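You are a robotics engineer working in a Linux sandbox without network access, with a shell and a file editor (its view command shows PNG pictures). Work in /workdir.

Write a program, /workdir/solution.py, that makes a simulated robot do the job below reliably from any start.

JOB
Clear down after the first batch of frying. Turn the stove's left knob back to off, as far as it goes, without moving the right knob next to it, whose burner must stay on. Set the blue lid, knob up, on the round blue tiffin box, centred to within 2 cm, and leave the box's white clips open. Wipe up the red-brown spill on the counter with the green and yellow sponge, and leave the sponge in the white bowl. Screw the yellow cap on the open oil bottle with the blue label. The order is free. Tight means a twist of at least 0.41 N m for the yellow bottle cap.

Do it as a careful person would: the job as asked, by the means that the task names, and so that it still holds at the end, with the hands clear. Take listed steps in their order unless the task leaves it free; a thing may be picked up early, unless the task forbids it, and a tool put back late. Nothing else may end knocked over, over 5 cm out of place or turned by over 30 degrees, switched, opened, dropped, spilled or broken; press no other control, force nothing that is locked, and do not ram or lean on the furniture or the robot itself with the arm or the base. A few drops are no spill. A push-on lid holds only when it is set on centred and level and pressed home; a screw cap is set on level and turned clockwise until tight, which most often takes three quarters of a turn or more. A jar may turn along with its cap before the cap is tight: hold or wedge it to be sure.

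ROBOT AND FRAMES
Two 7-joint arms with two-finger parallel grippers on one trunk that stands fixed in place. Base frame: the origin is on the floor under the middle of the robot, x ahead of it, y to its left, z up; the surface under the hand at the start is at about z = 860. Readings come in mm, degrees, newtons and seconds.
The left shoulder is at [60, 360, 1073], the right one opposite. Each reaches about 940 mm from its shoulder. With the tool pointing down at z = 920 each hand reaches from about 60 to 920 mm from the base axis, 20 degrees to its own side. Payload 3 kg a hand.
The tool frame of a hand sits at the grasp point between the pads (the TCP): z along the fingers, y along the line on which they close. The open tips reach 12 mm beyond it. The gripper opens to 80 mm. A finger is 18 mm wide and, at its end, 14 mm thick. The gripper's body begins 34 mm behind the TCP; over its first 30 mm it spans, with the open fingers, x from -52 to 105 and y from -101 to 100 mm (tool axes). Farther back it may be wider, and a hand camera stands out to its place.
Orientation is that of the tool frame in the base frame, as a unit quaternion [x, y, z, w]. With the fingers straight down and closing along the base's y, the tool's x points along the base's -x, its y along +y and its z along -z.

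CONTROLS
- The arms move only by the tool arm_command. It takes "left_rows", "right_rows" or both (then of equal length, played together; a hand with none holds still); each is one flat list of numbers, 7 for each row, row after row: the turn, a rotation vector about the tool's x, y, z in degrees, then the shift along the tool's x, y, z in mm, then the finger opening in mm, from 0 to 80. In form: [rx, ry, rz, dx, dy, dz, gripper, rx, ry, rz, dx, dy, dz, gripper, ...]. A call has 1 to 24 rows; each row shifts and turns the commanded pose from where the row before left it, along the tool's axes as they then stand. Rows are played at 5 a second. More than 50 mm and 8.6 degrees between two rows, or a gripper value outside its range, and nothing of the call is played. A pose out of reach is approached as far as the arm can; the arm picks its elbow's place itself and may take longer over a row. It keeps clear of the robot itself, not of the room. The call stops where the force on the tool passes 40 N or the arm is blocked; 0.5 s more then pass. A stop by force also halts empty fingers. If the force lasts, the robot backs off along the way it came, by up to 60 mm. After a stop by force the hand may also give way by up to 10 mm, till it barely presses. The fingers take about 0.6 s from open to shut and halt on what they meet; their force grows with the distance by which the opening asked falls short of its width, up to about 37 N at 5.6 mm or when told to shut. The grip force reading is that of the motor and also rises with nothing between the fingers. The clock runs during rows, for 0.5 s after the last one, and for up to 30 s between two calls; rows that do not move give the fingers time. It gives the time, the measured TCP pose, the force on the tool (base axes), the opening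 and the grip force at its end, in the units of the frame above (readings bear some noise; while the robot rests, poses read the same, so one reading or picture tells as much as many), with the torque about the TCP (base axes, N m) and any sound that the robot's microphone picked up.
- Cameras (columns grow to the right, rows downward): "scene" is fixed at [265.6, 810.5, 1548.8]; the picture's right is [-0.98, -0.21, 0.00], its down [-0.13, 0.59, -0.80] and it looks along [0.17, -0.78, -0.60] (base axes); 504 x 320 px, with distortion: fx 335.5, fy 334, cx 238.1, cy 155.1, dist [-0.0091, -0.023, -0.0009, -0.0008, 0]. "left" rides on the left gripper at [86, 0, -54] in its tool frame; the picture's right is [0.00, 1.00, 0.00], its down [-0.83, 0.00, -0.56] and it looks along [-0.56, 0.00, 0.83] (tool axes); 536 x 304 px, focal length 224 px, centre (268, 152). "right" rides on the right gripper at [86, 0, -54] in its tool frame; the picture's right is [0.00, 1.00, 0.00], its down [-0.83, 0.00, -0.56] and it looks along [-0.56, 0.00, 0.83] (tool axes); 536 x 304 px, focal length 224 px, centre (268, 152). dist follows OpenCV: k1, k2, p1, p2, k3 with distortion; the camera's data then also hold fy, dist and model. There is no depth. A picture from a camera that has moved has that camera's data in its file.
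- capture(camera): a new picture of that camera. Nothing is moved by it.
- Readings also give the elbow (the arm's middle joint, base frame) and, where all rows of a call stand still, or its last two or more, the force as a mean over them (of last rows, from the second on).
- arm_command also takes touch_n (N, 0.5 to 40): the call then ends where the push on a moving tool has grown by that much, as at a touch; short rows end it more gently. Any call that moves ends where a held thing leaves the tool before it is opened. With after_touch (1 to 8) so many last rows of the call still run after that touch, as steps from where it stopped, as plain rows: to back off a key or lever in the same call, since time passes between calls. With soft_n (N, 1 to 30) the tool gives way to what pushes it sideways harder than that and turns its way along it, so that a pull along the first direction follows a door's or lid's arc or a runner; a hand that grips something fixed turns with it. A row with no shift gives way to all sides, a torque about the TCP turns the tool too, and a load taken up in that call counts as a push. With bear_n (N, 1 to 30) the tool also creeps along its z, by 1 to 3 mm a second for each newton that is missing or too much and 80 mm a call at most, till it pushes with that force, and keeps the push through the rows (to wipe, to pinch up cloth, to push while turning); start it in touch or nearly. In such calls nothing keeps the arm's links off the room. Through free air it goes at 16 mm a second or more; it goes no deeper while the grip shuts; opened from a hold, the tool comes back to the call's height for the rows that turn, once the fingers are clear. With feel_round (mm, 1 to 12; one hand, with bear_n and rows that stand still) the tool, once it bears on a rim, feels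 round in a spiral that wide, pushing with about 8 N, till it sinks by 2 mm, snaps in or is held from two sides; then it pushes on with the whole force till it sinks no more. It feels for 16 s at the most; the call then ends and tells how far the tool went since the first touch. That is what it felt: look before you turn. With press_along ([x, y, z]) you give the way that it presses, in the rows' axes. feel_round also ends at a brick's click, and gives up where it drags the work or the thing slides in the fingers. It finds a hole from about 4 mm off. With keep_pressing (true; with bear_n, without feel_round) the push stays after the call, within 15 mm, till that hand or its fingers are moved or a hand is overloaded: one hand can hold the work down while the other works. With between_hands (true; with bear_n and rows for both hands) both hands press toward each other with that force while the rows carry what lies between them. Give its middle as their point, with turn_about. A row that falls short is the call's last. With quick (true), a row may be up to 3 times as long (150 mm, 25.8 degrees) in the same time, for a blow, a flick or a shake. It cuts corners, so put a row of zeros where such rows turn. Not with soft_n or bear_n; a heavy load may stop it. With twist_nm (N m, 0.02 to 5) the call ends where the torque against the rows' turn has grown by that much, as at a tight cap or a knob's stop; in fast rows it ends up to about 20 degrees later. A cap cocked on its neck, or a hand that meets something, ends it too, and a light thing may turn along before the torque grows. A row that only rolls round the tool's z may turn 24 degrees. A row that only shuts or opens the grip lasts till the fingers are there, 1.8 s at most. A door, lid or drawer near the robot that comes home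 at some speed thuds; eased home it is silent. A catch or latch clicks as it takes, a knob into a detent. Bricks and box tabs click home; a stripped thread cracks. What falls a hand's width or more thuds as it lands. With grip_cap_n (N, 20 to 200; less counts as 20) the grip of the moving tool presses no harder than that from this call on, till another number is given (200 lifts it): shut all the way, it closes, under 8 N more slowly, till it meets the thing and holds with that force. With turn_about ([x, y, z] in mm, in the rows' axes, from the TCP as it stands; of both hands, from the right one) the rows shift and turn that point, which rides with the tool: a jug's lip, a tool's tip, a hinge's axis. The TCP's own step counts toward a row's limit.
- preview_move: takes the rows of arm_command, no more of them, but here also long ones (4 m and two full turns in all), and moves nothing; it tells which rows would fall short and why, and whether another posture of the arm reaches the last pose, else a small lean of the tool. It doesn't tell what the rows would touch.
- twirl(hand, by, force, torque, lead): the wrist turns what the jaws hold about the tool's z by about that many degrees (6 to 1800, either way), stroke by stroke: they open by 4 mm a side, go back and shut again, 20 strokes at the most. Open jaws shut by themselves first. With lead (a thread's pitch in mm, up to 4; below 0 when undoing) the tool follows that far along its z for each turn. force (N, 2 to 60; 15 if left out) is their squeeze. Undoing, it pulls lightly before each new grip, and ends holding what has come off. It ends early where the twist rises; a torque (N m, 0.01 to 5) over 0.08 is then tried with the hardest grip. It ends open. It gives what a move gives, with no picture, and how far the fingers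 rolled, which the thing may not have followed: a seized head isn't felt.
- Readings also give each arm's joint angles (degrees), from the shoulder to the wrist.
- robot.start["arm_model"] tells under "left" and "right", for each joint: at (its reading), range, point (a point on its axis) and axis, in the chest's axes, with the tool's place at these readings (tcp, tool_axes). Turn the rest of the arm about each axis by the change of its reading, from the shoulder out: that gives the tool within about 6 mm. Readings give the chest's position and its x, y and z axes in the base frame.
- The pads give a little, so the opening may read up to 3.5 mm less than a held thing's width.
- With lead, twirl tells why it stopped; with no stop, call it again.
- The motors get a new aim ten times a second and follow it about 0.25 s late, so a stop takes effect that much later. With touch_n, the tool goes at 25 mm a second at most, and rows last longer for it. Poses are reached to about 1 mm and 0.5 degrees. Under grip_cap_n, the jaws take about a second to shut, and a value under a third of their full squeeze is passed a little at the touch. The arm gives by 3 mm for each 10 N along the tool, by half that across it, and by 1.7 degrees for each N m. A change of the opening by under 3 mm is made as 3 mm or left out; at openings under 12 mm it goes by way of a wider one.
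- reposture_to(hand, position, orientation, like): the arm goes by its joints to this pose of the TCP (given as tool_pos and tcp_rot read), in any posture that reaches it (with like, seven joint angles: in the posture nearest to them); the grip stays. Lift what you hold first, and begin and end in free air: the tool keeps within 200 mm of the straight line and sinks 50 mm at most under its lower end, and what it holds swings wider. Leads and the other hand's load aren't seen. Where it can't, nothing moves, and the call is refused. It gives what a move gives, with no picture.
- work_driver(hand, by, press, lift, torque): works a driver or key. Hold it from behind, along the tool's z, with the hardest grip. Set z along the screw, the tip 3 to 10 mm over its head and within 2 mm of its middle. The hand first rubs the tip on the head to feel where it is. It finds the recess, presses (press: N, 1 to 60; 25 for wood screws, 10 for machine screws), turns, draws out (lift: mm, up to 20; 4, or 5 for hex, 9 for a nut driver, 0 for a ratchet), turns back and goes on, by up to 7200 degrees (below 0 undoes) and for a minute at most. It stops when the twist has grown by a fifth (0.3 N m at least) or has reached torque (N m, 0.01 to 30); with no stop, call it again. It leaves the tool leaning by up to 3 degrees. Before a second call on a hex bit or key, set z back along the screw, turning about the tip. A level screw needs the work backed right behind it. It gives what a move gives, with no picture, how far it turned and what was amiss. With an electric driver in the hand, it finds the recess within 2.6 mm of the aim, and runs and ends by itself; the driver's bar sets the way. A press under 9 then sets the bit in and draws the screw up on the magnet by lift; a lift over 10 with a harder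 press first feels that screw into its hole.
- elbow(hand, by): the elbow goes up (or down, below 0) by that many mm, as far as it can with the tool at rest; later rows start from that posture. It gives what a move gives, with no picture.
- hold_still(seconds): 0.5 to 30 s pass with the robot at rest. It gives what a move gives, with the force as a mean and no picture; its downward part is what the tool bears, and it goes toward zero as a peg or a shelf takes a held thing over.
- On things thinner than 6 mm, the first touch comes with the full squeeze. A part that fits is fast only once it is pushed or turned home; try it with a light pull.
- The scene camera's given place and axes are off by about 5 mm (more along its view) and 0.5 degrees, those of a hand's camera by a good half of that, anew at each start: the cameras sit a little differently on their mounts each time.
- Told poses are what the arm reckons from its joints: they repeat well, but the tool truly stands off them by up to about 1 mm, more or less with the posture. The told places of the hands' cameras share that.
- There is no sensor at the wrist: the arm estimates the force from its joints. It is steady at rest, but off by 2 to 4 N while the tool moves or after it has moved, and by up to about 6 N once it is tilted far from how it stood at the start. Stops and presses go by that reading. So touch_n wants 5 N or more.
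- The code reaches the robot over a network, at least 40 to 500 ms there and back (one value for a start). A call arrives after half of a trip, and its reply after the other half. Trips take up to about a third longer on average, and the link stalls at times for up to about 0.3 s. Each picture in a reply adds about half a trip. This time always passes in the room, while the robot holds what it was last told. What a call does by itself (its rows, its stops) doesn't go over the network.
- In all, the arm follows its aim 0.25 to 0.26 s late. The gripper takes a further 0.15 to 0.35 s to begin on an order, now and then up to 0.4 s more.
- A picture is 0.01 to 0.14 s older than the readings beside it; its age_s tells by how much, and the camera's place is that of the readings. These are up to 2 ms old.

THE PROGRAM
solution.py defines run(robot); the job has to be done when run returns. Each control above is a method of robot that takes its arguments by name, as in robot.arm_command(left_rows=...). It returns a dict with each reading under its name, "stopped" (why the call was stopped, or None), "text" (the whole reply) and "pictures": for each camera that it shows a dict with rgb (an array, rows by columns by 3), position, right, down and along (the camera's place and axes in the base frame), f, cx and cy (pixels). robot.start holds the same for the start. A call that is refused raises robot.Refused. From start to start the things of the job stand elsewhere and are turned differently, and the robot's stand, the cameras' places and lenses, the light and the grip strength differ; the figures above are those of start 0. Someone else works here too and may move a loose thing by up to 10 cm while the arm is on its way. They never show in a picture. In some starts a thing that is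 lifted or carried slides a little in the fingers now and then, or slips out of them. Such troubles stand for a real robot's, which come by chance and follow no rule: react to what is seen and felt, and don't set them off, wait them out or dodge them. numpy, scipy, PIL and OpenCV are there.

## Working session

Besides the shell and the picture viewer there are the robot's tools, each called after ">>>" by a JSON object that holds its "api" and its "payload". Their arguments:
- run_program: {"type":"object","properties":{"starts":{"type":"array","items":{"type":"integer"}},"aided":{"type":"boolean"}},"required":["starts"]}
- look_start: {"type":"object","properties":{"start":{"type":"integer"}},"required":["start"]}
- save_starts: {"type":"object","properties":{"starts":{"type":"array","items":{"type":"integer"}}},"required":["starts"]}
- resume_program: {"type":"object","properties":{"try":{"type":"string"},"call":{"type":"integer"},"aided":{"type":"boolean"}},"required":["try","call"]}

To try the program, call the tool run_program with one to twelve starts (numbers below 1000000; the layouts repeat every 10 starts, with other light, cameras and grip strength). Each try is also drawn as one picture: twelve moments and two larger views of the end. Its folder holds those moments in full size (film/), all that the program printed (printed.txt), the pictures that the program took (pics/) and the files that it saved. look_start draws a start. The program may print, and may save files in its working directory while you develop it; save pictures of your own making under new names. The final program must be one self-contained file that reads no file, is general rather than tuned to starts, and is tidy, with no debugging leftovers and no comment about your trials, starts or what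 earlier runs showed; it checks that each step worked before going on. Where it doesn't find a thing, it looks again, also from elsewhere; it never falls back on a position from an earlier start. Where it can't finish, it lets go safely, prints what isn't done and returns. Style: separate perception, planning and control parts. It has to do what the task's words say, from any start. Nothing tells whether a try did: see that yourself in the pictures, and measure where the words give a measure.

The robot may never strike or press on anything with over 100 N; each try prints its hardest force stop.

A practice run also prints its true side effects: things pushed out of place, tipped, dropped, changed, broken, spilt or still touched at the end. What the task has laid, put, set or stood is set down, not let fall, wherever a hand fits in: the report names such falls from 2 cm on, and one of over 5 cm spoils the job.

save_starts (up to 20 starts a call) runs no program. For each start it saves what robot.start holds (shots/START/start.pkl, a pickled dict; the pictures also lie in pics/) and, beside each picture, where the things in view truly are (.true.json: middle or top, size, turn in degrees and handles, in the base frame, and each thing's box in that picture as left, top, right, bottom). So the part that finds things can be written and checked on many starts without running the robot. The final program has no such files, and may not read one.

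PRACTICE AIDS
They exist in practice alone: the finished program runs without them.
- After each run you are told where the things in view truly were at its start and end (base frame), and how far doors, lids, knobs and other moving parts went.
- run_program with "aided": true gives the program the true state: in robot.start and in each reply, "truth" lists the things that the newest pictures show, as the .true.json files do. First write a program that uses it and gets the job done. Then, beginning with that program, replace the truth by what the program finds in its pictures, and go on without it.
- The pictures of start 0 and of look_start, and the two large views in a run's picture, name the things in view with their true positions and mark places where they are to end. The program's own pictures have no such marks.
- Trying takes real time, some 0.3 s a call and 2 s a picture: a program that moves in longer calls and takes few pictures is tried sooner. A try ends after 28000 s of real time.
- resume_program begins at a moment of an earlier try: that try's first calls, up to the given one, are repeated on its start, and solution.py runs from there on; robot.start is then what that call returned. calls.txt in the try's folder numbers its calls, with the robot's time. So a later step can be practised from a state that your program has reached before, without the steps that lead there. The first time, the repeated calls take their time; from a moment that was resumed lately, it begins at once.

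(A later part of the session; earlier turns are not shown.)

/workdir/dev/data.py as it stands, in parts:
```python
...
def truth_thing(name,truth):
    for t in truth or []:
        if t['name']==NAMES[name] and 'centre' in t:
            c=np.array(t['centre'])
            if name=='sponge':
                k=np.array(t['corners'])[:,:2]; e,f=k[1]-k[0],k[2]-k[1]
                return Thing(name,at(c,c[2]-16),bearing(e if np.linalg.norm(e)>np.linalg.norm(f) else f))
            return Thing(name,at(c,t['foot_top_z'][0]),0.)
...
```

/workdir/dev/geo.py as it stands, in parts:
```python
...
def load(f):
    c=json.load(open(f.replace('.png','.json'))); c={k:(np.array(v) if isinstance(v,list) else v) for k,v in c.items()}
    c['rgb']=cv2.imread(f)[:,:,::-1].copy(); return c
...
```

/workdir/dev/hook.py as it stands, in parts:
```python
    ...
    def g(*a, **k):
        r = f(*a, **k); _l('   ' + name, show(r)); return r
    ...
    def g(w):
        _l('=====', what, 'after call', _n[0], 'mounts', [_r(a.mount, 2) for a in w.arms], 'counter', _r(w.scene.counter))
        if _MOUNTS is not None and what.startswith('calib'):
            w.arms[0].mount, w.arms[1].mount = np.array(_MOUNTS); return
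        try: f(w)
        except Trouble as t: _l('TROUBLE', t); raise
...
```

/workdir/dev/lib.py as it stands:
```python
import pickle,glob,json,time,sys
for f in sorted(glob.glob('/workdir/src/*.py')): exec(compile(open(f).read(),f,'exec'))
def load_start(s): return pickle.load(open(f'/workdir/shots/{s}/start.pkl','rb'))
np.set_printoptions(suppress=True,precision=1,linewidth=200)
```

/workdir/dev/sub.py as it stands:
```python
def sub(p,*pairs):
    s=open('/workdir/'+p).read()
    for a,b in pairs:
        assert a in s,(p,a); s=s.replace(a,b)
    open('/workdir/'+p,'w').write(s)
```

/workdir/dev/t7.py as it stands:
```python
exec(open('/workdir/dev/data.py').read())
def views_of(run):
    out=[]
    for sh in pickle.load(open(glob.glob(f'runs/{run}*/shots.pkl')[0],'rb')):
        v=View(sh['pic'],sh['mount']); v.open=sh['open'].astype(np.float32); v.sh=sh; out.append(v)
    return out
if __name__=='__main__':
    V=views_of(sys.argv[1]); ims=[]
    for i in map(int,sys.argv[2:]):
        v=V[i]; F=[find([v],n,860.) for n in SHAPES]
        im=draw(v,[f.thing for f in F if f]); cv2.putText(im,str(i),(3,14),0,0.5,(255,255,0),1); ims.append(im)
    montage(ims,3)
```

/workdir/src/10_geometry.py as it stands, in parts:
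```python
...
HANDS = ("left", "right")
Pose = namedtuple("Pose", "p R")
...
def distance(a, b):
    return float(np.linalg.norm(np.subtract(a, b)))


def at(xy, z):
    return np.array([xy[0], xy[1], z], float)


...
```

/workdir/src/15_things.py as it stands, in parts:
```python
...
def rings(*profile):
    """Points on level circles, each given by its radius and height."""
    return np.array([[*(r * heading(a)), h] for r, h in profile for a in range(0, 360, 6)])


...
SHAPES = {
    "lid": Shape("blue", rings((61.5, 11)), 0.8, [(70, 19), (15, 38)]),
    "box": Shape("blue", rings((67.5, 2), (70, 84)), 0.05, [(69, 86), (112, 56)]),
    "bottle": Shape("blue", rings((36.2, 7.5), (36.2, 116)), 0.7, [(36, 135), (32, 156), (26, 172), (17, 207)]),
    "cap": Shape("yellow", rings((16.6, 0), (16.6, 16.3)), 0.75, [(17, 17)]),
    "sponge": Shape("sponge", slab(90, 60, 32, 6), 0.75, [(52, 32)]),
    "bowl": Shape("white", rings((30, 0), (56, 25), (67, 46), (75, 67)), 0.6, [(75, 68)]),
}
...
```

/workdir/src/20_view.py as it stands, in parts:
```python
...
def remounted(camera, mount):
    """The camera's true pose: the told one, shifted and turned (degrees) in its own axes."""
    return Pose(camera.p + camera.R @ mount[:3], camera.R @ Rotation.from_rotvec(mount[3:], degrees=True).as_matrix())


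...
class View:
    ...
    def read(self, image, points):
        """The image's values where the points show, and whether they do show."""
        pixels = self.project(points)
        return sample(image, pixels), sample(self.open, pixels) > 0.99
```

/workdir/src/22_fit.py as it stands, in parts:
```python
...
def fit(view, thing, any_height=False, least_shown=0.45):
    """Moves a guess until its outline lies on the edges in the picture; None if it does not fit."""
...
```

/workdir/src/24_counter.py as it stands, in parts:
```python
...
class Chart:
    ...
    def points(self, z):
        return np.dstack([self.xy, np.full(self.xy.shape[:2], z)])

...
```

```bash
cd /workdir; cat > dev/lg.sh <<'E'
#!/bin/bash
# lg.sh run from-pattern to-pattern
sed -n "/$2/,/${3:-ZZZZ}/p" /workdir/runs/$1*/log.txt | grep -v "go .* \[370.0" | sed "s/the force on the tool changed by as much as was asked.*/TOUCH/; s/; the commanded pose is now the measured one//; s/ mounts .*//; s/arm_c //; s/\.0,/,/g; s/\.0\]/]/g; s/, /,/g" | cut -c1-${W:-200}
E
chmod +x dev/lg.sh; dev/lg.sh 018_start6 "= wipe" "= screw" | grep -v "note [lbc][ioa][dwp]"; grep -h "calibrate (" runs/018*/log.txt
```

```text
===== wipe up the spill after call 55
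56 t97 l n1  [811,142.7,968.3] gap 79.9 0.0 F [-0,-1,-0] q [30,36,-17,96,-12,12,31] 
57 t98 l n4  [810.6,141.8,1126.7] gap 79.9 0.0 F [-0,0,0] q [29,25,-15,90,-10,29,26] 
58 t101 repos l n0  [369.5,310.3,1292.3] gap 79.9 0.0 F [1,-1,-1] q [7,-32,0,115,1,108,8] 
59 shot 22 left
60 shot 23 right
   note box [514.2,254.9,862.3] 0 err [-0.8,1.9,2.3]
   note bottle [474.7,-108,862.3] 0 err [-0.3,4,2.3]
   note sponge [320.4,98.6,862.3] 85 err [0.4,2.6,2.3]
   find_spill [502.17153285  81.94525547]
61 shot 24 left
62 shot 25 right
   note box [514.4,254.4,862.3] 0 err [-0.6,1.4,2.3]
   note bottle [475,-108.5,862.3] 0 err [-0,3.5,2.3]
   note sponge [320.2,98.6,862.3] 86 err [0.2,2.6,2.3]
   find_stains (1723,[499.4,81.4],0.87)
   find_stains (1738,[500.1,81.8],0.96)
   go left merit 16 [320.2,98.6,885.3] yaw -94 tilt 0 [45,-34,0,143,0,71,-49]
63 t106 repos l n0  [320.7,98.7,1127.5] gap 79.9 0.1 F [0,-1,-1] q [44,-34,0,142,0,71,-49] 
64 shot 26 left
   note sponge [320.3,96.3,862.3] 86 err [0.3,0.3,2.3]
65 t109 l n7  [320.7,96.6,965.5] gap 79.9 0.1 F [1,-1,-1] q [43,-21,1,158,0,43,-49] 
66 shot 27 left
   note sponge [320.4,96.8,862.3] 86 err [0.4,0.8,2.3]
67 t110 l n3  [319.8,97.2,919.9] gap 79.9 0.1 F [-2,-2,0] q [43,-14,1,160,0,34,-49] 
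68 t111 l n1  [320.3,96.6,918.8] gap 79.9 0.1 F [-0,-2,1] q [43,-14,1,160,0,33,-49] 
69 t113 l n9 {'touch_n': 10} [320.5,96.6,885.3] gap 79.9 0.1 F [-2,-2,1] q [43,-8,1,161,0,26,-49] 
70 t117 l n1 {'grip_cap_n': 25} [321.2,96.4,886.5] gap 34.1 9.0 F [-2,-1,2] q [43,-8,1,161,0,27,-49] stopped in row 1 (left hand): the held thing left the tool
71 t118 l n4  [321,96.4,930.9] gap 33.4 8.8 F [-1,-3,-2] q [43,-16,1,160,1,36,-49] 
72 shot 28 right
   go left merit -18 [514.7,59.7,886.5] yaw 70 tilt 0 [30,7,1,132,0,40,102]
73 t124 l n24  [493.1,82.5,989.6] gap 33.4 8.3 F [-2,-1,-0] q [19,0,12,131,0,48,95] 
74 t126 l n4  [501.2,81.6,930.5] gap 33.4 9.2 F [-0,-2,0] q [19,7,12,132,-2,40,104] 
75 t127 l n3  [500.8,82,900] gap 33.4 8.6 F [0,-0,-0] q [20,10,12,133,-4,36,105] 
76 t130 l n17 {'touch_n': 6.0} [501.6,81.4,885.9] gap 33.6 8.7 F [-1,-2,2] q [20,12,11,133,-4,34,105] stopped in row 13 (left hand): TOUCH
77 t133 l n12 {'bear_n': 8} [501.6,82,881.4] gap 33.6 10.5 F [-2,-2,6] q [20,13,11,133,-5,33,105] 
78 t136 l n9 {'bear_n': 8} [498.8,71.7,879.5] gap 33.6 9.9 F [2,1,6] q [21,14,11,132,-5,33,107] 
79 t139 l n16 {'bear_n': 8} [495.8,64.1,878.5] gap 33.6 9.3 F [4,-0,8] q [22,14,11,132,-5,33,107] 
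80 t144 l n20 {'bear_n': 8} [494.6,64.5,877.9] gap 33.6 10.4 F [3,-2,6] q [22,14,11,132,-4,33,107] 
81 t148 l n20 {'bear_n': 8} [501.2,79.6,878.9] gap 34.1 11.5 F [4,-10,7] q [22,13,10,133,-3,33,104] 
82 t152 l n14  [510.2,106.7,1137.3] gap 33.4 8.8 F [-1,-2,-1] q [19,-7,9,117,1,70,98] 
83 shot 29 left
   find_stains (74,[458.7,109],0.98)
84 shot 30 right
   go left merit -18 [468.5,88.4,886.5] yaw 70 tilt 0 [22,0,9,142,0,38,102]
85 t156 l n14  [458.8,109.7,931.7] gap 33.4 9.1 F [-1,-2,1] q [20,0,11,141,0,38,102] 
86 t157 l n3  [459.2,109.3,902.4] gap 33.6 9.5 F [-3,-3,3] q [20,3,11,142,-1,34,103] 
87 t158 l n1  [458.4,109.8,900.1] gap 33.6 9.8 F [-3,-2,4] q [20,3,11,143,-1,32,103] 
88 t162 l n16 {'touch_n': 6.0} [459.1,109.4,880.1] gap 33.6 10.0 F [-1,-1,4] q [20,6,11,143,-2,29,103] stopped in row 16 (left hand): TOUCH
89 t165 l n12 {'bear_n': 8} [459.4,109.9,877.9] gap 33.6 10.5 F [-1,-2,8] q [20,7,11,143,-2,29,104] 
90 t168 l n9 {'bear_n': 8} [455.5,99.1,877.6] gap 33.6 9.9 F [2,1,7] q [21,7,11,142,-3,30,105] 
91 t171 l n16 {'bear_n': 8} [452.7,91.2,877.3] gap 33.6 10.1 F [3,1,6] q [22,7,11,142,-3,30,106] 
92 t175 l n16 {'bear_n': 8} [452.4,92.7,876.8] gap 33.6 9.8 F [3,-3,7] q [22,7,11,142,-2,29,106] 
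93 t179 l n17 {'bear_n': 8} [457.5,107.7,876.9] gap 33.6 10.1 F [2,-6,7] q [21,7,10,143,-2,29,103] 
94 t183 l n15  [511.3,106.9,1137.6] gap 33.4 9.0 F [-1,-2,-2] q [19,-7,9,116,1,71,98] 
95 shot 31 left
   find_stains (0,'',0.98)
===== leave the sponge in the bowl after call 95
   go left merit 21 [372.4,63.6,886.5] yaw -10 tilt 1 [34,-5,9,149,0,36,33]
96 t189 l n24  [373.5,63,966.6] gap 33.4 8.8 F [-1,-1,-0] q [30,-11,13,147,2,43,31] 
97 t190 l n2  [373.4,62.8,926] gap 33.4 9.2 F [-2,-1,-0] q [29,-5,14,149,1,36,33] 
98 t191 l n2  [373.7,62.7,901.1] gap 33.4 9.2 F [-1,-1,0] q [29,-1,14,150,0,31,34] 
99 t192 l n1  [372.1,63.5,899.1] gap 33.4 9.2 F [-2,-2,0] q [29,-1,14,150,0,31,33] 
100 t196 l n16 {'touch_n': 6.0} [372.9,63.7,881] gap 33.6 10.1 F [-2,0,2] q [29,1,14,150,-2,28,35] stopped in row 16 (left hand): TOUCH
101 t197 l n1 {'grip_cap_n': 200.0} [372.6,64,880] gap 71.8 0.0 F [0,-1,-0] q [29,1,14,150,-1,28,34] 
102 t199 l n5  [371.9,63.3,939.9] gap 71.8 0.0 F [-1,-1,-1] q [29,-7,14,149,2,39,31] 
103 t200 l n5  [372.4,62.2,1126.2] gap 71.8 0.0 F [-0,-1,-2] q [29,-22,12,133,4,69,28] 
104 t202 repos l n0  [370.1,310.2,1292.7] gap 71.8 0.1 F [-1,-2,-1] q [7,-32,0,115,1,108,8] 
   go right merit 21 [372.6,64,885.3] yaw -10 tilt 0 [53,-5,0,116,0,68,63]
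105 t204 repos r n0  [372.5,64.4,1126.7] gap 79.9 0.2 F [1,0,-3] q [50,-5,3,116,0,69,63] 
106 shot 32 right
   note sponge [371.7,64,862.3] -10 err [-1.3,0,2.3]
107 t207 r n7  [372.2,64.2,966] gap 79.9 0.1 F [-0,-1,-1] q [49,4,4,129,0,45,64] 
108 t208 r n1  [371.5,63.9,964.6] gap 79.9 0.0 F [0,0,-1] q [49,4,4,130,0,45,64] 
109 shot 33 right
   note sponge [371.3,63.5,862.3] -10 err [-1.7,-0.5,2.3]
110 t209 r n3  [371.3,63.5,918.7] gap 79.9 0.0 F [-1,1,-2] q [49,9,4,131,-1,39,64] 
111 t212 r n9 {'touch_n': 10} [371.2,63.5,884.6] gap 79.9 0.1 F [-1,1,-0] q [49,13,4,132,-1,34,65] 
112 t215 r n1 {'grip_cap_n': 25} [371.6,63.7,885.2] gap 31.4 10.7 F [-1,0,3] q [49,13,4,132,-1,34,65] 
113 t215 r n4  [371.5,63.5,885.8] gap 34.1 9.5 F [0,-0,0] q [49,13,4,132,-1,34,65] stopped in row 1 (right hand): the held thing left the tool
114 t216 r n4  [371.1,63.4,929.6] gap 33.4 9.2 F [1,1,-2] q [48,7,4,131,-1,40,64] 
   go right merit 21 [357,-345.1,912.7] yaw 50 tilt 20 [5,-37,4,143,-10,89,-39]
115 t223 r n24  [357,-344.9,1081.5] gap 33.4 9.0 F [-0,2,-2] q [32,-38,-18,148,-21,86,-25] 
116 t224 r n2  [356.7,-344.9,1127.4] gap 33.4 8.8 F [-0,0,-2] q [33,-39,-17,143,-20,93,-26] 
117 shot 34 right
118 t226 r n6  [357.4,-344,992.6] gap 33.4 9.2 F [0,1,0] q [31,-31,-21,157,-23,71,-23] 
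119 t227 r n1  [359.1,-344.5,992.8] gap 33.4 8.8 F [-2,1,-1] q [31,-31,-21,157,-23,70,-23] 
120 shot 35 right
121 t228 r n4  [359.6,-344.2,937.9] gap 33.4 9.1 F [-0,1,-1] q [32,-24,-24,161,-25,59,-21] 
122 t231 r n10 {'touch_n': 6.0} [359.8,-343.9,913.1] gap 33.4 8.9 F [-3,0,2] q [32,-20,-25,162,-26,54,-21] 
123 t232 r n1 {'grip_cap_n': 200.0} [359.9,-343.7,913.1] gap 72.5 0.0 F [-1,2,0] q [32,-20,-25,162,-26,54,-21] 
124 t234 r n4  [372.7,-328.3,969.5] gap 72.5 0.0 F [0,1,-0] q [33,-25,-22,156,-22,65,-22] 
125 t234 r n2  [372.2,-328.9,1049.3] gap 72.5 0.0 F [-1,2,-1] q [34,-33,-20,150,-21,79,-23] 
126 shot 36 right
   lies_in_bowl True
===== screw the cap on the oil bottle after call 126
   calibrate ([0.53, 0.34, -5.41, 0.06, 0.1, 0.06], [860.69, 0.61])
   calibrate ([2.34, 1.41, -3.11, 0.4, 0.25, 0.07], [861.08, 0.26])
   calibrate ([-3.61, 0.28, 1.11, 0.09, -0.11, -0.02], [861.44, 0.57])
   calibrate ([0.48, 3.47, 1.53, -0.29, -0.02, 0.1], [861.03, 0.46])
   calibrate ([-1.62, 0.49, -4.26, 0.03, -0.04, -0.01], [860.74, 0.57])
   calibrate ([2.87, -0.69, -3.45, 0.13, -0.03, -0.05], [861.84, 0.26])
   calibrate ([-0.05, 0.51, -2.14, 0.14, 0.04, 0.04], [860.48, 0.36])
   calibrate ([-0.74, -0.77, 5.07, 0.08, -0.04, 0.06], [862.25, 0.3])
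```

```bash
cd /workdir; dev/lg.sh 018_start12 "= set the lid" | grep -v "note [sc]\|note bo[tw]" | head -30; echo; dev/lg.sh 018_start1/ "= set the lid" | grep "gap [0-3]\|TROUBLE\|note lid\|go left" | tail -42
```

```text
===== set the lid on the box after call 156
157 t345 repos r n0  [369.8,-310.4,1291.9] gap 60.2 0.1 F [-1,1,-0] q [7,-32,0,115,1,108,8] 
158 t347 l n7  [436.3,37.2,973.8] gap 80.1 0.1 F [-1,1,4] q [19,6,0,147,106,76,25] 
159 t348 l n4  [436.7,37.3,1125.6] gap 80.1 0.1 F [-2,-0,1] q [19,-15,1,147,101,71,47] 
160 t352 repos l n0  [370.3,309.7,1291.9] gap 80.1 0.1 F [-1,-1,-0] q [8,-32,0,115,1,108,8] 
161 shot 45 left
162 shot 46 right
   note lid [455.4,273.7,861.8] 0 err [0.4,0.7,1.8]
   note box [762.1,284,861.8] 0 err [0.1,1,1.8]
   go left merit 28 [455.4,273.7,893.8] yaw 0 tilt 0 [12,-27,0,137,0,69,12]
163 t355 repos l n0  [456.2,273,1126.7] gap 80.1 0.1 F [1,-0,1] q [11,-26,0,137,0,69,12] 
164 shot 47 left
   note lid [455.1,273.5,861.8] 0 err [0.1,0.5,1.8]
165 t358 l n7  [455.8,272.9,973.5] gap 59.8 0.1 F [-0,1,2] q [11,-16,0,152,0,44,12] 
166 t359 l n1  [455.9,274.2,973.1] gap 59.8 0.0 F [0,1,2] q [11,-16,0,152,0,44,12] 
167 shot 48 left
   note lid [455.4,273.6,861.8] 0 err [0.4,0.6,1.8]
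168 t361 l n3  [455.3,274,925] gap 59.8 0.1 F [-2,0,1] q [11,-9,1,154,0,35,12] 
169 t363 l n8 {'touch_n': 10} [456,273.8,893.3] gap 59.8 0.0 F [-2,0,2] q [11,-4,1,155,0,29,12] 
170 t365 l n1 {'grip_cap_n': 200} [456.1,273.8,893.4] gap 0.0 29.3 F [-2,0,2] q [11,-4,1,155,0,29,12] 
TROUBLE the fingers closed without the lid
171 t366 r n1 {'grip_cap_n': 200.0} [370,-310.1,1291.9] gap 80.1 0.0 F [-1,1,-1] q [7,-32,0,115,1,109,8] 
172 t368 l n1 {'grip_cap_n': 200.0} [456.1,273.8,893.4] gap 59.8 0.0 F [-2,0,2] q [11,-4,1,155,0,29,12] 
173 t369 l n6  [455.1,273.8,974.1] gap 59.8 0.0 F [1,1,-0] q [11,-16,1,152,0,44,11] 
174 t371 l n4  [454.8,273.7,1125.7] gap 59.8 0.1 F [0,-1,2] q [10,-27,1,138,0,69,11] 
175 t373 repos l n0  [370.4,309.4,1291.5] gap 59.8 0.0 F [1,-1,1] q [7,-32,0,115,1,108,8] 
===== set the lid on the box after call 175
176 shot 49 left
177 shot 50 right
   note lid [512.7,234.1,861.8] 0 err [-0.3,0.1,1.8]
sed: can't read /workdir/runs/018_start1/*/log.txt: No such file or directory
```

```bash
cd /workdir; python dev/t7.py 018_start6 24 25 29 31 34 35; grep -n "note bowl" runs/018_start6/log.txt | head -8
```

```text
13:   note bowl [352.0, -350.7, 860.0] 0 err [-1.0, 1.3, 0.0]
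72:   note bowl [351.9, -351.2, 862.3] 0 err [-1.1, 0.8, 2.3]
114:   note bowl [351.9, -351.3, 862.3] 0 err [-1.1, 0.7, 2.3]
125:   note bowl [351.8, -351.3, 862.3] 0 err [-1.2, 0.7, 2.3]
197:   note bowl [353.2, -350.3, 862.3] 0 err [0.2, 1.7, 2.3]
201:   note bowl [353.0, -350.7, 862.3] 0 err [-0.0, 1.3, 2.3]
221:   note bowl [352.0, -351.2, 862.3] 0 err [-1.0, 0.8, 2.3]
276:   note bowl [351.9, -350.8, 862.3] 0 err [-1.1, 1.2, 2.3]
```

View /workdir/dev/a.png

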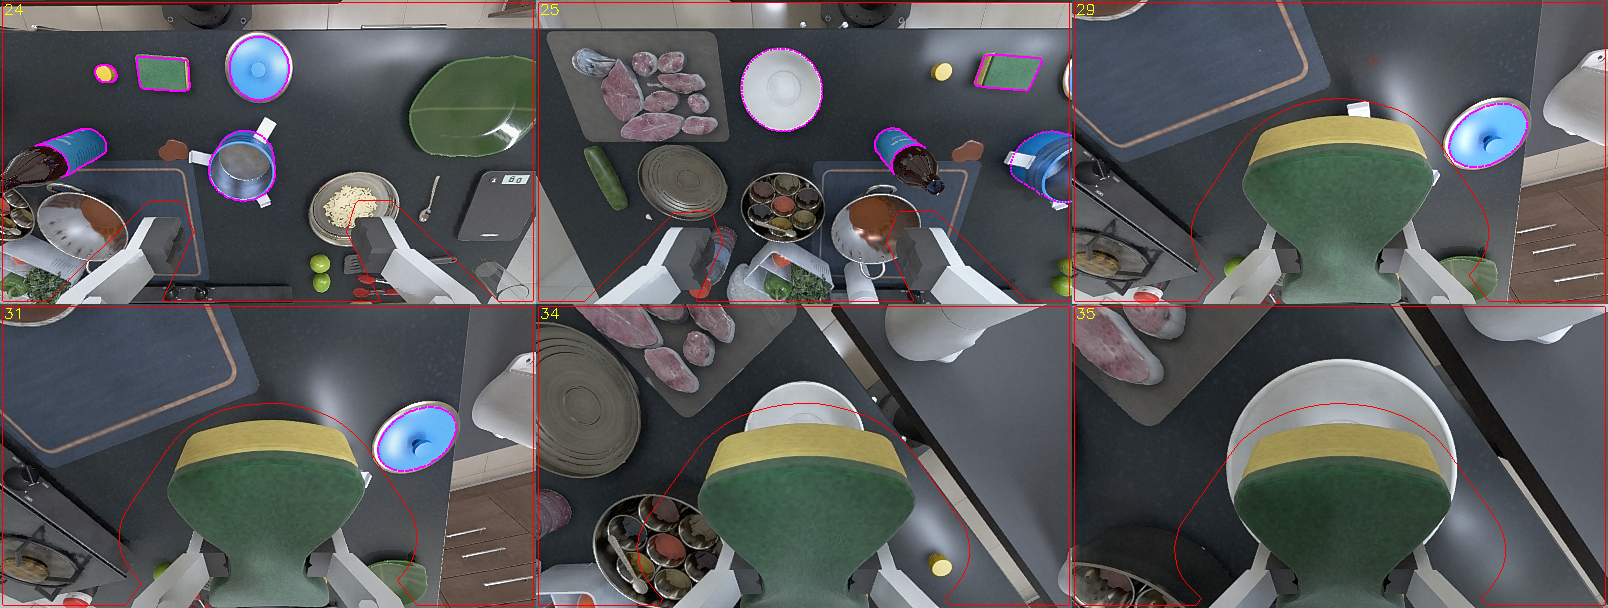

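```bash
cd /workdir; sed -i 's#runs/\$1\*/log.txt#runs/$1/log.txt#' dev/lg.sh; dev/lg.sh 018_start1 "= set the lid" | grep "gap [0-3]\|TROUBLE\|note lid\|go left" | awk '/TROUBLE/{n++} n>=1' | head -70
```

```text
TROUBLE the box could not be closed in on
   go left merit 27 [351.7,211,893.9] yaw 1 tilt 10 [33,-20,-9,161,1,48,25]
208 t418 l n16  [351.1,211.4,933] gap 28.1 32.7 F [0,0,-1] q [26,-20,-1,161,5,47,22] 
209 t419 l n2  [351.6,211.4,907.2] gap 28.1 33.2 F [1,1,-2] q [26,-16,-1,162,6,42,21] 
210 t421 l n16 {'touch_n': 6.0} [351.9,210.7,900.4] gap 28.3 32.7 F [1,1,-2] q [26,-15,0,162,6,40,21] stopped in row 7 (left hand): TOUCH
   note lid [354.6,211.6,861] 0 err [0.6,-0.4,1]
   go left merit 28 [354.6,211.6,893] yaw 0 tilt 0 [26,-41,0,148,0,73,26]
   note lid [354.1,211.4,861] 0 err [0.1,-0.6,1]
   note lid [354.5,211.8,861] 0 err [0.5,-0.2,1]
223 t439 l n1 {'grip_cap_n': 200} [354.2,212.2,892.2] gap 0.0 17.3 F [2,-0,0] q [24,-16,2,168,1,28,25] 
TROUBLE the fingers closed without the lid
   go left merit 15 [354.5,211.8,893] yaw 0 tilt 0 [26,-41,0,148,0,73,26]
   note lid [334.9,288.5,861] 0 err [0.9,0.5,1]
   go left merit -1 [336.3,288.5,894.4] yaw 0 tilt 20 [10,-31,0,138,3,92,10]
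   note lid [335.4,288.1,861] 0 err [1.4,0.1,1]
   note lid [335.9,287.9,861] 0 err [1.9,-0.1,1]
239 t462 l n1 {'grip_cap_n': 200} [337.2,288,894.1] gap 28.3 33.4 F [2,-1,0] q [10,-14,1,162,6,51,8] 
240 t463 l n4  [351.9,288.4,936.5] gap 28.3 32.5 F [1,-1,-2] q [10,-19,1,158,5,60,8] 
   go left merit 28 [571.9,243.1,975.1] yaw 0 tilt 20 [9,6,1,99,3,93,10]
241 t467 l n18  [572.2,243.3,1125.6] gap 28.3 32.6 F [1,1,-0] q [9,6,1,99,3,93,11] 
243 t469 l n2  [571.7,243.3,1085.1] gap 28.3 32.7 F [1,2,-0] q [9,7,1,104,3,87,10] 
245 t470 l n2  [572.6,243.2,1125.5] gap 28.3 32.1 F [2,1,-3] q [9,7,1,99,3,93,11] 
   go left merit 28 [400,330,1166] yaw 0 tilt 20 [1,-25,1,128,2,97,3]
246 t473 l n11  [400,330.2,1165.4] gap 28.3 32.7 F [0,2,-2] q [6,-25,-1,128,1,97,4] 
   go left merit 28 [569,241.7,975.1] yaw 0 tilt 20 [12,6,-1,99,4,93,10]
249 t478 l n11  [568.9,241.1,1125.3] gap 28.3 32.3 F [2,2,-2] q [9,6,2,99,3,93,11] 
251 t479 l n2  [569.4,240.9,1084.7] gap 28.3 32.6 F [1,1,-1] q [9,7,2,104,3,87,11] 
252 t480 l n1  [569.4,242.1,1085] gap 28.3 32.9 F [0,1,-1] q [9,7,2,104,3,87,10] 
254 t481 l n2  [569.1,242.4,1125.5] gap 28.3 32.4 F [1,0,-3] q [8,6,2,99,3,93,11] 
   go left merit 28 [400,330,1166] yaw 0 tilt 20 [0,-25,2,128,2,97,2]
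255 t484 l n11  [399.9,330,1165.9] gap 28.3 33.0 F [2,1,-2] q [7,-25,-2,128,0,97,5] 
   go left merit 28 [568.8,241.8,975.1] yaw 0 tilt 20 [14,6,-2,99,4,93,10]
258 t489 l n11  [568.1,241.6,1125.6] gap 28.3 32.8 F [2,-1,0] q [10,6,1,100,3,93,11] 
260 t491 l n2  [568,241.9,1084.7] gap 28.3 32.8 F [2,-1,-1] q [10,7,1,104,3,87,10] 
261 t492 l n1  [569.2,242,1085.1] gap 28.3 32.8 F [2,-1,-1] q [10,7,1,104,3,87,10] 
263 t493 l n2  [569,242.1,1126.7] gap 28.3 33.2 F [1,1,-3] q [10,6,1,99,3,93,11] 
   go left merit 28 [400,330,1166] yaw 0 tilt 20 [2,-25,1,128,1,97,3]
264 t496 l n11  [400.1,329.8,1166.7] gap 28.3 32.7 F [3,-0,-1] q [6,-25,-2,128,0,97,5] 
   go left merit 28 [568.7,242,975.1] yaw 0 tilt 20 [13,6,-2,99,4,93,10]
267 t500 l n11  [569.4,241.6,1126.3] gap 28.3 32.8 F [0,-1,-3] q [9,6,1,99,3,93,11] 
269 t502 l n2  [569.2,241.9,1085] gap 28.3 32.3 F [1,-0,-3] q [9,7,2,104,3,87,10] 
271 t503 l n2  [569,241.8,1126.6] gap 28.3 32.5 F [2,0,-3] q [9,6,2,99,3,93,11] 
   go left merit 28 [400,330,1166] yaw 0 tilt 20 [1,-25,2,128,2,97,3]
272 t506 l n11  [399.8,330.5,1166.8] gap 28.3 32.8 F [1,-1,-2] q [6,-26,-1,128,0,97,4] 
   go left merit 28 [568.8,241.7,975.1] yaw 0 tilt 20 [13,6,-1,99,4,93,10]
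275 t511 l n11  [568.5,241.3,1125.7] gap 28.3 32.7 F [1,-0,-3] q [9,6,2,100,3,93,11] 
277 t512 l n2  [568.6,241.4,1085.3] gap 28.3 32.1 F [2,2,-1] q [9,7,2,104,3,87,11] 
279 t514 l n2  [568.5,241.5,1126.7] gap 28.3 32.7 F [3,-0,-2] q [9,6,2,99,3,93,11] 
   go left merit 28 [400,330,1166] yaw 0 tilt 20 [0,-25,2,128,2,97,2]
280 t517 l n11  [399.7,330.3,1166.3] gap 28.3 33.2 F [1,0,-2] q [7,-26,-2,128,0,97,5] 
TROUBLE the box could not be closed in on
   go left merit 27 [352.3,211,894.1] yaw 0 tilt 20 [25,-14,-2,154,8,58,17]
284 t527 l n16  [351.7,210.6,934.5] gap 28.3 32.6 F [2,1,-0] q [15,-14,7,154,11,59,15] 
285 t528 l n2  [352.8,210.6,908.8] gap 28.3 32.8 F [0,-1,-2] q [15,-10,8,155,11,54,15] 
286 t529 l n1  [351.9,211.2,907.6] gap 28.3 32.5 F [1,-1,-2] q [15,-10,8,155,11,54,15] 
287 t532 l n16 {'touch_n': 6.0} [351.9,211.3,895.5] gap 28.3 33.0 F [-1,-0,-1] q [15,-8,8,156,11,51,14] stopped in row 11 (left hand): TOUCH
   note lid [350.6,211,861] 0 err [0.6,0,1]
   go left merit 27 [350.6,211,893] yaw 0 tilt 0 [45,-44,-15,148,-10,74,37]
   note lid [350.8,210.9,861] 0 err [0.8,-0.1,1]
   note lid [350.3,210.8,861] 0 err [0.3,-0.2,1]
300 t550 l n1 {'grip_cap_n': 200} [350.1,210.8,892.5] gap 28.3 32.0 F [3,-1,1] q [44,-18,-20,169,-13,28,36] 
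301 t552 l n4  [349.6,211.2,937.8] gap 28.3 31.7 F [2,-0,-2] q [44,-27,-20,167,-14,39,37] 
   go left merit 28 [569.9,243.5,973.5] yaw 0 tilt 0 [34,-6,-20,117,-2,68,14]
302 t553 l n18  [358,212.7,1016.8] gap 0.0 0.1 F [0,0,-1] q [43,-37,-17,160,-12,55,36] stopped in row 5 (left hand): the held thing left the tool
TROUBLE the lid slipped out of the left hand
```

```bash
cd /workdir; cat > dev/cal1.py <<'E'
__name__='x'; exec(open('/workdir/dev/t7.py').read())
# collect edges for every thing seen where truth says it stands on the counter
out=[]
for run in sys.argv[1:]:
    V=views_of(run); last={}
    for i,v in enumerate(V):
        if v.sh['load']: 
            if v.sh['load'][0]!='cap': continue
        for n in SHAPES:
            T=truth_thing(n,v.sh['truth'])
            if not T or abs(T.p[2]-860)>1.5 or n=='sponge': continue
            T=T._replace(p=at(T.p,860))
            s=fit(v,T,least_shown=0.7)
            if s and s.support>0.62: out.append(dict(run=run,i=i,cam=v.sh['cam'],name=n,p=T.p,told=tuple(v.told),focal=v.focal,middle=v.middle,edges=tuple(s.edges),fit=s.thing.p))
    print(run,len(out))
pickle.dump(out,open('dev/cal_%s.pkl'%sys.argv[1],'wb'))
E
python dev/cal1.py 017 018_start0 018_start6 & python dev/cal1.py 018_start1/ 018_start12 2>&1 | tail -3; wait; ls dev/*.pkl
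```

```text
    V=views_of(run); last={}
  File "<string>", line 4, in views_of
IndexError: list index out of range
017 67
018_start0 172
018_start6 271
dev/cal_017.pkl
```

```bash
cd /workdir; sed -i "s#glob.glob(f'runs/{run}\*/shots.pkl')\[0\]#sorted(glob.glob(f'runs/{run}*/shots.pkl'))[0]#" dev/t7.py; python dev/cal1.py 018_start1 018_start12
cat > dev/cal2.py <<'E'
exec(open('/workdir/dev/data.py').read())
from scipy.sparse import lil_matrix
D=[d for f in sorted(glob.glob('dev/cal_*.pkl')) for d in pickle.load(open(f,'rb'))]
cams=sorted({(d['run'],d['cam']) for d in D}); objs=sorted({(d['run'],d['name'],tuple(d['p'])) for d in D})
SH={'lid':['r','h'],'cap':['r','lo','hi'],'bottle':['r','lo','hi'],'bowl':['r','hi'],'box':['r','lo','hi']}
sp=[(n,k) for n in SH for k in SH[n]]
cols=['blue','yellow','white']
o1=6*len(cams); o2=o1+2*len(objs); o3=o2+len(sp); N=o3+3*len(cams)
for d in D:
    pts,pix,nor,_=d['edges']; k=slice(None,None,4); d['pts'],d['pix'],d['nor']=pts[k],pix[k],nor[k]
    if d['name']=='bowl':
        m=d['pts'][:,2]>66; d['pts'],d['pix'],d['nor']=d['pts'][m],d['pix'][m],d['nor'][m]
    d['c']=cams.index((d['run'],d['cam'])); d['o']=objs.index((d['run'],d['name'],tuple(d['p']))); d['b']=o3+3*d['c']+cols.index(SHAPES[d['name']].colour)
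def res(d,v):
    n=d['name']; g=lambda k: v[o2+sp.index((n,k))] if (n,k) in sp else 0
    P=d['pts'].copy(); r=np.hypot(P[:,0],P[:,1]); P[:,:2]*=((r+g('r'))/r)[:,None]
    h=SHAPES[n].points[:,2]; t=(P[:,2]-h.min())/max(np.ptp(h),1e-6); P[:,2]+=g('h')+g('lo')*(1-t)+g('hi')*t
    P+=d['p']+np.r_[v[o1+2*d['o']:o1+2*d['o']+2],0]
    cam=remounted(Pose(*d['told']),v[6*d['c']:6*d['c']+6]); L=(P-cam.p)@cam.R
    return ((d['pix']-(d['middle']+d['focal']*L[:,:2]/L[:,2:]))*d['nor']).sum(1)-v[d['b']]
prior=np.r_[np.tile([3,3,6,.5,.5,.5],len(cams)),np.full(2*len(objs),.1),np.full(len(sp),3.),np.full(3*len(cams),.3)]
def cost(v): return np.concatenate([res(d,v) for d in D]+[v/prior*0.7])
M=sum(len(d['pts']) for d in D); S=lil_matrix((M+N,N),dtype=int); r=0
for d in D:
    k=len(d['pts']); 
    for c in [*range(6*d['c'],6*d['c']+6),o1+2*d['o'],o1+2*d['o']+1,d['b'],*[o2+sp.index((d['name'],q)) for q in SH[d['name']]]]: S[r:r+k,c]=1
    r+=k
S[M:,:]=np.eye(N,dtype=int)
v=least_squares(cost,np.zeros(N),jac_sparsity=S,loss='soft_l1',f_scale=0.7,x_scale='jac').x
np.set_printoptions(precision=2)
for i,c in enumerate(cams): print(c,v[6*i:6*i+6],'bleed',v[o3+3*i:o3+3*i+3])
print({f'{n}.{k}':round(float(x),2) for (n,k),x in zip(sp,v[o2:o3])})
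for n in SH: print(n,'rms',np.sqrt(np.mean(np.concatenate([res(d,v) for d in D if d['name']==n])**2)).round(2),end='; ')
pickle.dump({c:v[6*i:6*i+6] for i,c in enumerate(cams)},open('dev/mounts.pk','wb'))
E
time python dev/cal2.py; grep "calibrate (" runs/01[78]*/log.txt
```

```text
018_start1 113
018_start12 202
('017', 'left') [-1.6  -1.19  3.27 -0.02 -0.04  0.07] bleed [0.71 1.4  0.  ]
('017', 'right') [ 2.07 -2.31  5.02 -0.04 -0.01 -0.1 ] bleed [0.67 0.97 0.85]
('018_start0', 'left') [ 0.91  0.15 -4.04  0.14  0.03  0.03] bleed [0.9  1.13 0.  ]
('018_start0', 'right') [ 0.9   1.16 -3.23  0.28  0.56 -0.05] bleed [0.64 0.87 0.91]
('018_start1', 'left') [-2.76 -1.12  4.48  0.09 -0.25 -0.04] bleed [0.43 1.6  0.  ]
('018_start1', 'right') [ 0.77  4.25  0.92 -0.33 -0.18  0.27] bleed [0.66 1.63 1.37]
('018_start12', 'left') [-1.53 -0.33 -3.62 -0.07 -0.11 -0.  ] bleed [1.14 0.81 0.  ]
('018_start12', 'right') [ 2.74  0.31 -2.81  0.24 -0.01 -0.02] bleed [0.64 0.62 0.42]
('018_start6', 'left') [ 0.59  0.12 -2.01  0.08 -0.16  0.18] bleed [0.97 0.79 0.  ]
('018_start6', 'right') [-0.62 -1.58  7.2   0.   -0.12  0.04] bleed [0.82 0.58 0.55]
{'lid.r': -0.6, 'lid.h': 0.99, 'cap.r': 0.03, 'cap.lo': 2.38, 'cap.hi': 1.27, 'bottle.r': 0.27, 'bottle.lo': 1.03, 'bottle.hi': 0.83, 'bowl.r': -0.58, 'bowl.hi': 2.47, 'box.r': 0.73, 'box.lo': 1.23, 'box.hi': 2.52}
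lid rms 0.62; cap rms 0.57; bottle rms 0.65; bowl rms 0.32; box rms 0.87; runs/017_start3/log.txt:   calibrate ([-1.39, 0.2, 0.73, 0.03, -0.01, 0.03], [861.24, 0.55])
runs/017_start3/log.txt:   calibrate ([1.69, -1.41, 2.42, -0.01, 0.04, -0.03], [861.63, 0.28])
runs/018_start0/log.txt:   calibrate ([0.53, 0.34, -5.41, 0.06, 0.1, 0.06], [860.69, 0.61])
runs/018_start0/log.txt:   calibrate ([2.34, 1.41, -3.11, 0.4, 0.25, 0.07], [861.08, 0.26])
runs/018_start1/log.txt:   calibrate ([-3.61, 0.28, 1.11, 0.09, -0.11, -0.02], [861.44, 0.57])
runs/018_start1/log.txt:   calibrate ([0.48, 3.47, 1.53, -0.29, -0.02, 0.1], [861.03, 0.46])
runs/018_start12/log.txt:   calibrate ([-1.62, 0.49, -4.26, 0.03, -0.04, -0.01], [860.74, 0.57])
runs/018_start12/log.txt:   calibrate ([2.87, -0.69, -3.45, 0.13, -0.03, -0.05], [861.84, 0.26])
runs/018_start6/log.txt:   calibrate ([-0.05, 0.51, -2.14, 0.14, 0.04, 0.04], [860.48, 0.36])
runs/018_start6/log.txt:   calibrate ([-0.74, -0.77, 5.07, 0.08, -0.04, 0.06], [862.25, 0.3])
real	0m7.227s
user	0m8.838s
sys	0m0.072s
```

```bash
cd /workdir; for s in 0 1 12 6; do echo == $s; dev/lg.sh 018_start$s "= screw" "= set" | awk '/tilt 85/{f=1} f' | grep "note bot\|check_load\|touch_n\|feel_round\|twirl\|grip_cap_n': 25\|tilt 85" | sed 's/ q \[[-0-9,]*\]//' | cut -c1-190; done
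```

```text
== 0
   go left merit 28 [405,-112.8,964.6] yaw 90 tilt 85 [32,-22,0,145,104,60,54]
   note bottle [405.6,-116.3,861.1] 0 err [-0.4,0.7,1.1]
   note bottle [405.2,-116.4,861.1] 0 err [-0.8,0.6,1.1]
   note bottle [405.8,-116.3,861.1] 0 err [-0.2,0.7,1.1]
159 t291 l n1 {'grip_cap_n': 25} [405.9,-110.7,965] gap 60.5 20.7 F [-3,1,5] 
   check_load True [0.2,0,14.2] -> [-1.9,-0,16.3] err [2.2,0.1,-0.9]
164 t301 r n24 {'touch_n': 6.0} [404.8,-115.2,1077] gap 32.4 21.7 F [1,-2,2] stopped in row 19 (right hand): TOUCH
165 t306 r n4 {'bear_n': 10,'feel_round': 6} [406.6,-117.5,1067.5] gap 32.4 21.8 F [-1,-2,1] the right tool went since the first touch: [1.8,-2.1,-9.2];stopped in row 4 (rig
168 t348 twirl r n0 {'by': 720,'force': 20,'lead': 3.5,'torque': 0.65} [405.9,-120.4,1061.9] gap 49.9 0.1 F [-1,-2,-0] fingers rolled: 363.0;strokes: 4;stopped: the twist at t
== 1
   go left merit 28 [312.4,-166.5,964.5] yaw 90 tilt 85 [50,-28,0,149,117,45,49]
   note bottle [314.5,-169.6,861] 0 err [0.5,3.4,1]
   note bottle [314.5,-169.6,861] 0 err [0.5,3.4,1]
   note bottle [314.5,-169.5,861] 0 err [0.5,3.5,1]
138 t262 l n1 {'grip_cap_n': 25} [314.1,-163.5,964.4] gap 60.7 14.3 F [0,2,4] 
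   check_load True [-0.2,-0,14.4] -> [-0.3,0,15.9] err [0.7,-0.3,-0.3]
142 t271 r n24 {'touch_n': 6.0} [315.2,-169.2,1077.1] gap 32.2 23.0 F [0,-2,2] stopped in row 19 (right hand): TOUCH
143 t279 r n4 {'bear_n': 10,'feel_round': 6} [313.9,-173.3,1067.6] gap 32.2 23.2 F [2,1,1] the right tool went since the first touch: [-0.9,-4.2,-9.3];stopped in row 4 (right
146 t329 twirl r n0 {'by': 720,'force': 20,'lead': 3.5,'torque': 0.65} [314.5,-173.7,1063.1] gap 49.9 0.0 F [2,-0,1] fingers rolled: 364.0;strokes: 6;stopped: the twist at t
== 12
   go left merit 28 [435.3,-63,965.4] yaw 90 tilt 85 [21,-21,0,145,98,69,55]
   note bottle [436.3,-68.8,861.8] 0 err [0.3,2.2,1.8]
   note bottle [436,-67.5,861.8] 0 err [0,3.5,1.8]
   note bottle [436,-68,861.8] 0 err [-0,3,1.8]
144 t278 l n1 {'grip_cap_n': 25} [436.1,-61.6,965] gap 59.8 20.1 F [-2,0,6] 
   check_load True [-0.1,-0,14.5] -> [-3.6,0,17.5] err [1.9,-0,-1.2]
149 t290 r n24 {'touch_n': 6.0} [432.6,-67.8,1077.9] gap 32.5 22.1 F [-1,1,1] stopped in row 21 (right hand): TOUCH
150 t298 r n4 {'bear_n': 10,'feel_round': 6} [433.9,-71.3,1068.5] gap 32.5 22.0 F [-2,0,2] the right tool went since the first touch: [1,-3.9,-9.1];stopped in row 4 (right ha
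153 t339 twirl r n0 {'by': 720,'force': 20,'lead': 3.5,'torque': 0.65} [436.2,-72,1061.5] gap 50.4 0.2 F [-2,0,0] fingers rolled: 347.0;strokes: 4;stopped: the twist at the wr
== 6
   go left merit 25 [472.4,-103.1,965.8] yaw 115 tilt 85 [58,-24,-15,143,136,28,31]
   note bottle [473.2,-111.8,862.3] 0 err [-1.8,0.2,2.3]
   note bottle [473.6,-109.8,862.3] 0 err [-1.4,2.2,2.3]
   note bottle [474.1,-110.5,862.3] 0 err [-0.9,1.5,2.3]
148 t270 l n1 {'grip_cap_n': 25} [471.9,-105.1,966.4] gap 61.0 19.8 F [-2,2,4] 
   check_load True [0.1,-0,15.3] -> [-1.8,0,16.7] err [1.7,0.3,1.2]
153 t280 r n24 {'touch_n': 6.0} [473,-110.7,1079.5] gap 32.4 23.1 F [-1,1,0] stopped in row 19 (right hand): TOUCH
154 t285 r n4 {'bear_n': 10,'feel_round': 6} [474.7,-112.7,1069.8] gap 32.4 23.0 F [-0,0,-1] the right tool went since the first touch: [1.3,-2.1,-9.2];stopped in row 4 (rig
157 t327 twirl r n0 {'by': 720,'force': 20,'lead': 3.5,'torque': 0.65} [474.3,-112.2,1064.2] gap 49.9 0.0 F [-1,-1,-1] fingers rolled: 357.0;strokes: 4;stopped: the twist at t
```

```bash
cd /workdir; python - <<'E'
exec(open('dev/sub.py').read())
sub('src/15_things.py',
('rings((61.5, 11))','rings((61, 10.8))'),('rings((67.5, 2), (70, 84))','rings((68.2, 2), (70.7, 85.3))'),
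('rings((36.2, 7.5), (36.2, 116))','rings((36.4, 7.3), (36.4, 115.6))'),('rings((16.6, 0), (16.6, 16.3))','rings((16.6, 1), (16.6, 16.4))'),
('(67, 46), (75, 67))','(67, 46), (74.4, 68.2))'))
E
cat > dev/cal3.py <<'E'
__name__='x'; exec(open('/workdir/dev/t7.py').read())
MT=pickle.load(open('dev/mounts.pk','rb'))
def tool(v): st,h=v.sh['state'],v.sh['cam']; return Pose(np.array(st[h+'_tool_pos']),Rotation.from_quat(st[h+'_tcp_rot']).as_matrix())
def evaluate(run,V,mounts,counter):
    o={'hover':[],'bottle':[],'inhand':[],'far':[]}
    for v in V:
        v.camera=remounted(v.told,mounts[v.sh['cam']]); P=tool(v); tr=v.sh['truth']
        T=truth_thing('cap',tr)
        if T and distance(T.p,P.p)<110 and T.p[2]<862 and not v.sh['load']:
            s=fit(v,T._replace(p=at(T.p,counter)))
            if s: o['hover'].append(((s.thing.p-T.p)@P.R)[:2])
        if T and v.sh['load'] and v.sh['load'][0]=='cap' and distance(T.p,P.p)<30:
            s=fit(v,T,any_height=True,least_shown=0.3)
            if s: o['inhand'].append((s.thing.p-T.p-(counter-860)*Z)@P.R)
        T=truth_thing('bottle',tr)
        if T and P.R[2,2]>-0.3:
            s=fit(v,T._replace(p=at(T.p,counter)))
            if s: o['bottle'].append(((s.thing.p-T.p)@P.R)[1:])
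    print(run,'%.1f'%counter,*[f'{k} '+' '.join(str(e) for e in x) for k,x in o.items() if x],sep=' | ')
RUNS=['017','018_start0','018_start1','018_start12','018_start6']
if len(sys.argv)>1:
  for run in RUNS: evaluate(run,views_of(run),{h:MT[run,h] for h in HANDS},861.2)
E
python dev/cal3.py 1
```

```text
017 | 861.2 | hover [-0.6 -0.1] [ 0.2 -0.7] | bottle [ 0.1 -0.2] [ 0.2 -0.6] [ 0.1 -0.6] | inhand [-2.4  0.1  1.8]
018_start0 | 861.2 | hover [-0.5 -0.6] [ 0.  -1.8] | bottle [0.5 1. ] [1.  0.6] [0.4 0.6] | inhand [-0.4 -1.6  1.2]
018_start1 | 861.2 | hover [-0.3  0.3] [ 0.1 -0.1] | bottle [-0.5  0. ] [-0.1 -0.5] [-0.1 -0.4] | inhand [ 0.5 -0.  -0.2]
018_start12 | 861.2 | hover [0.6 0.9] | bottle [-0.7 -1.2] [-0.3 -1.5] [-0.1 -1.3] | inhand [-1.3  0.8  1.8]
018_start6 | 861.2 | hover [0.6 0.5] | bottle [ 0.6 -0.3] [ 0.2 -0.8] [ 0.2 -0.4] | inhand [-0.6  0.9  1.4]
```

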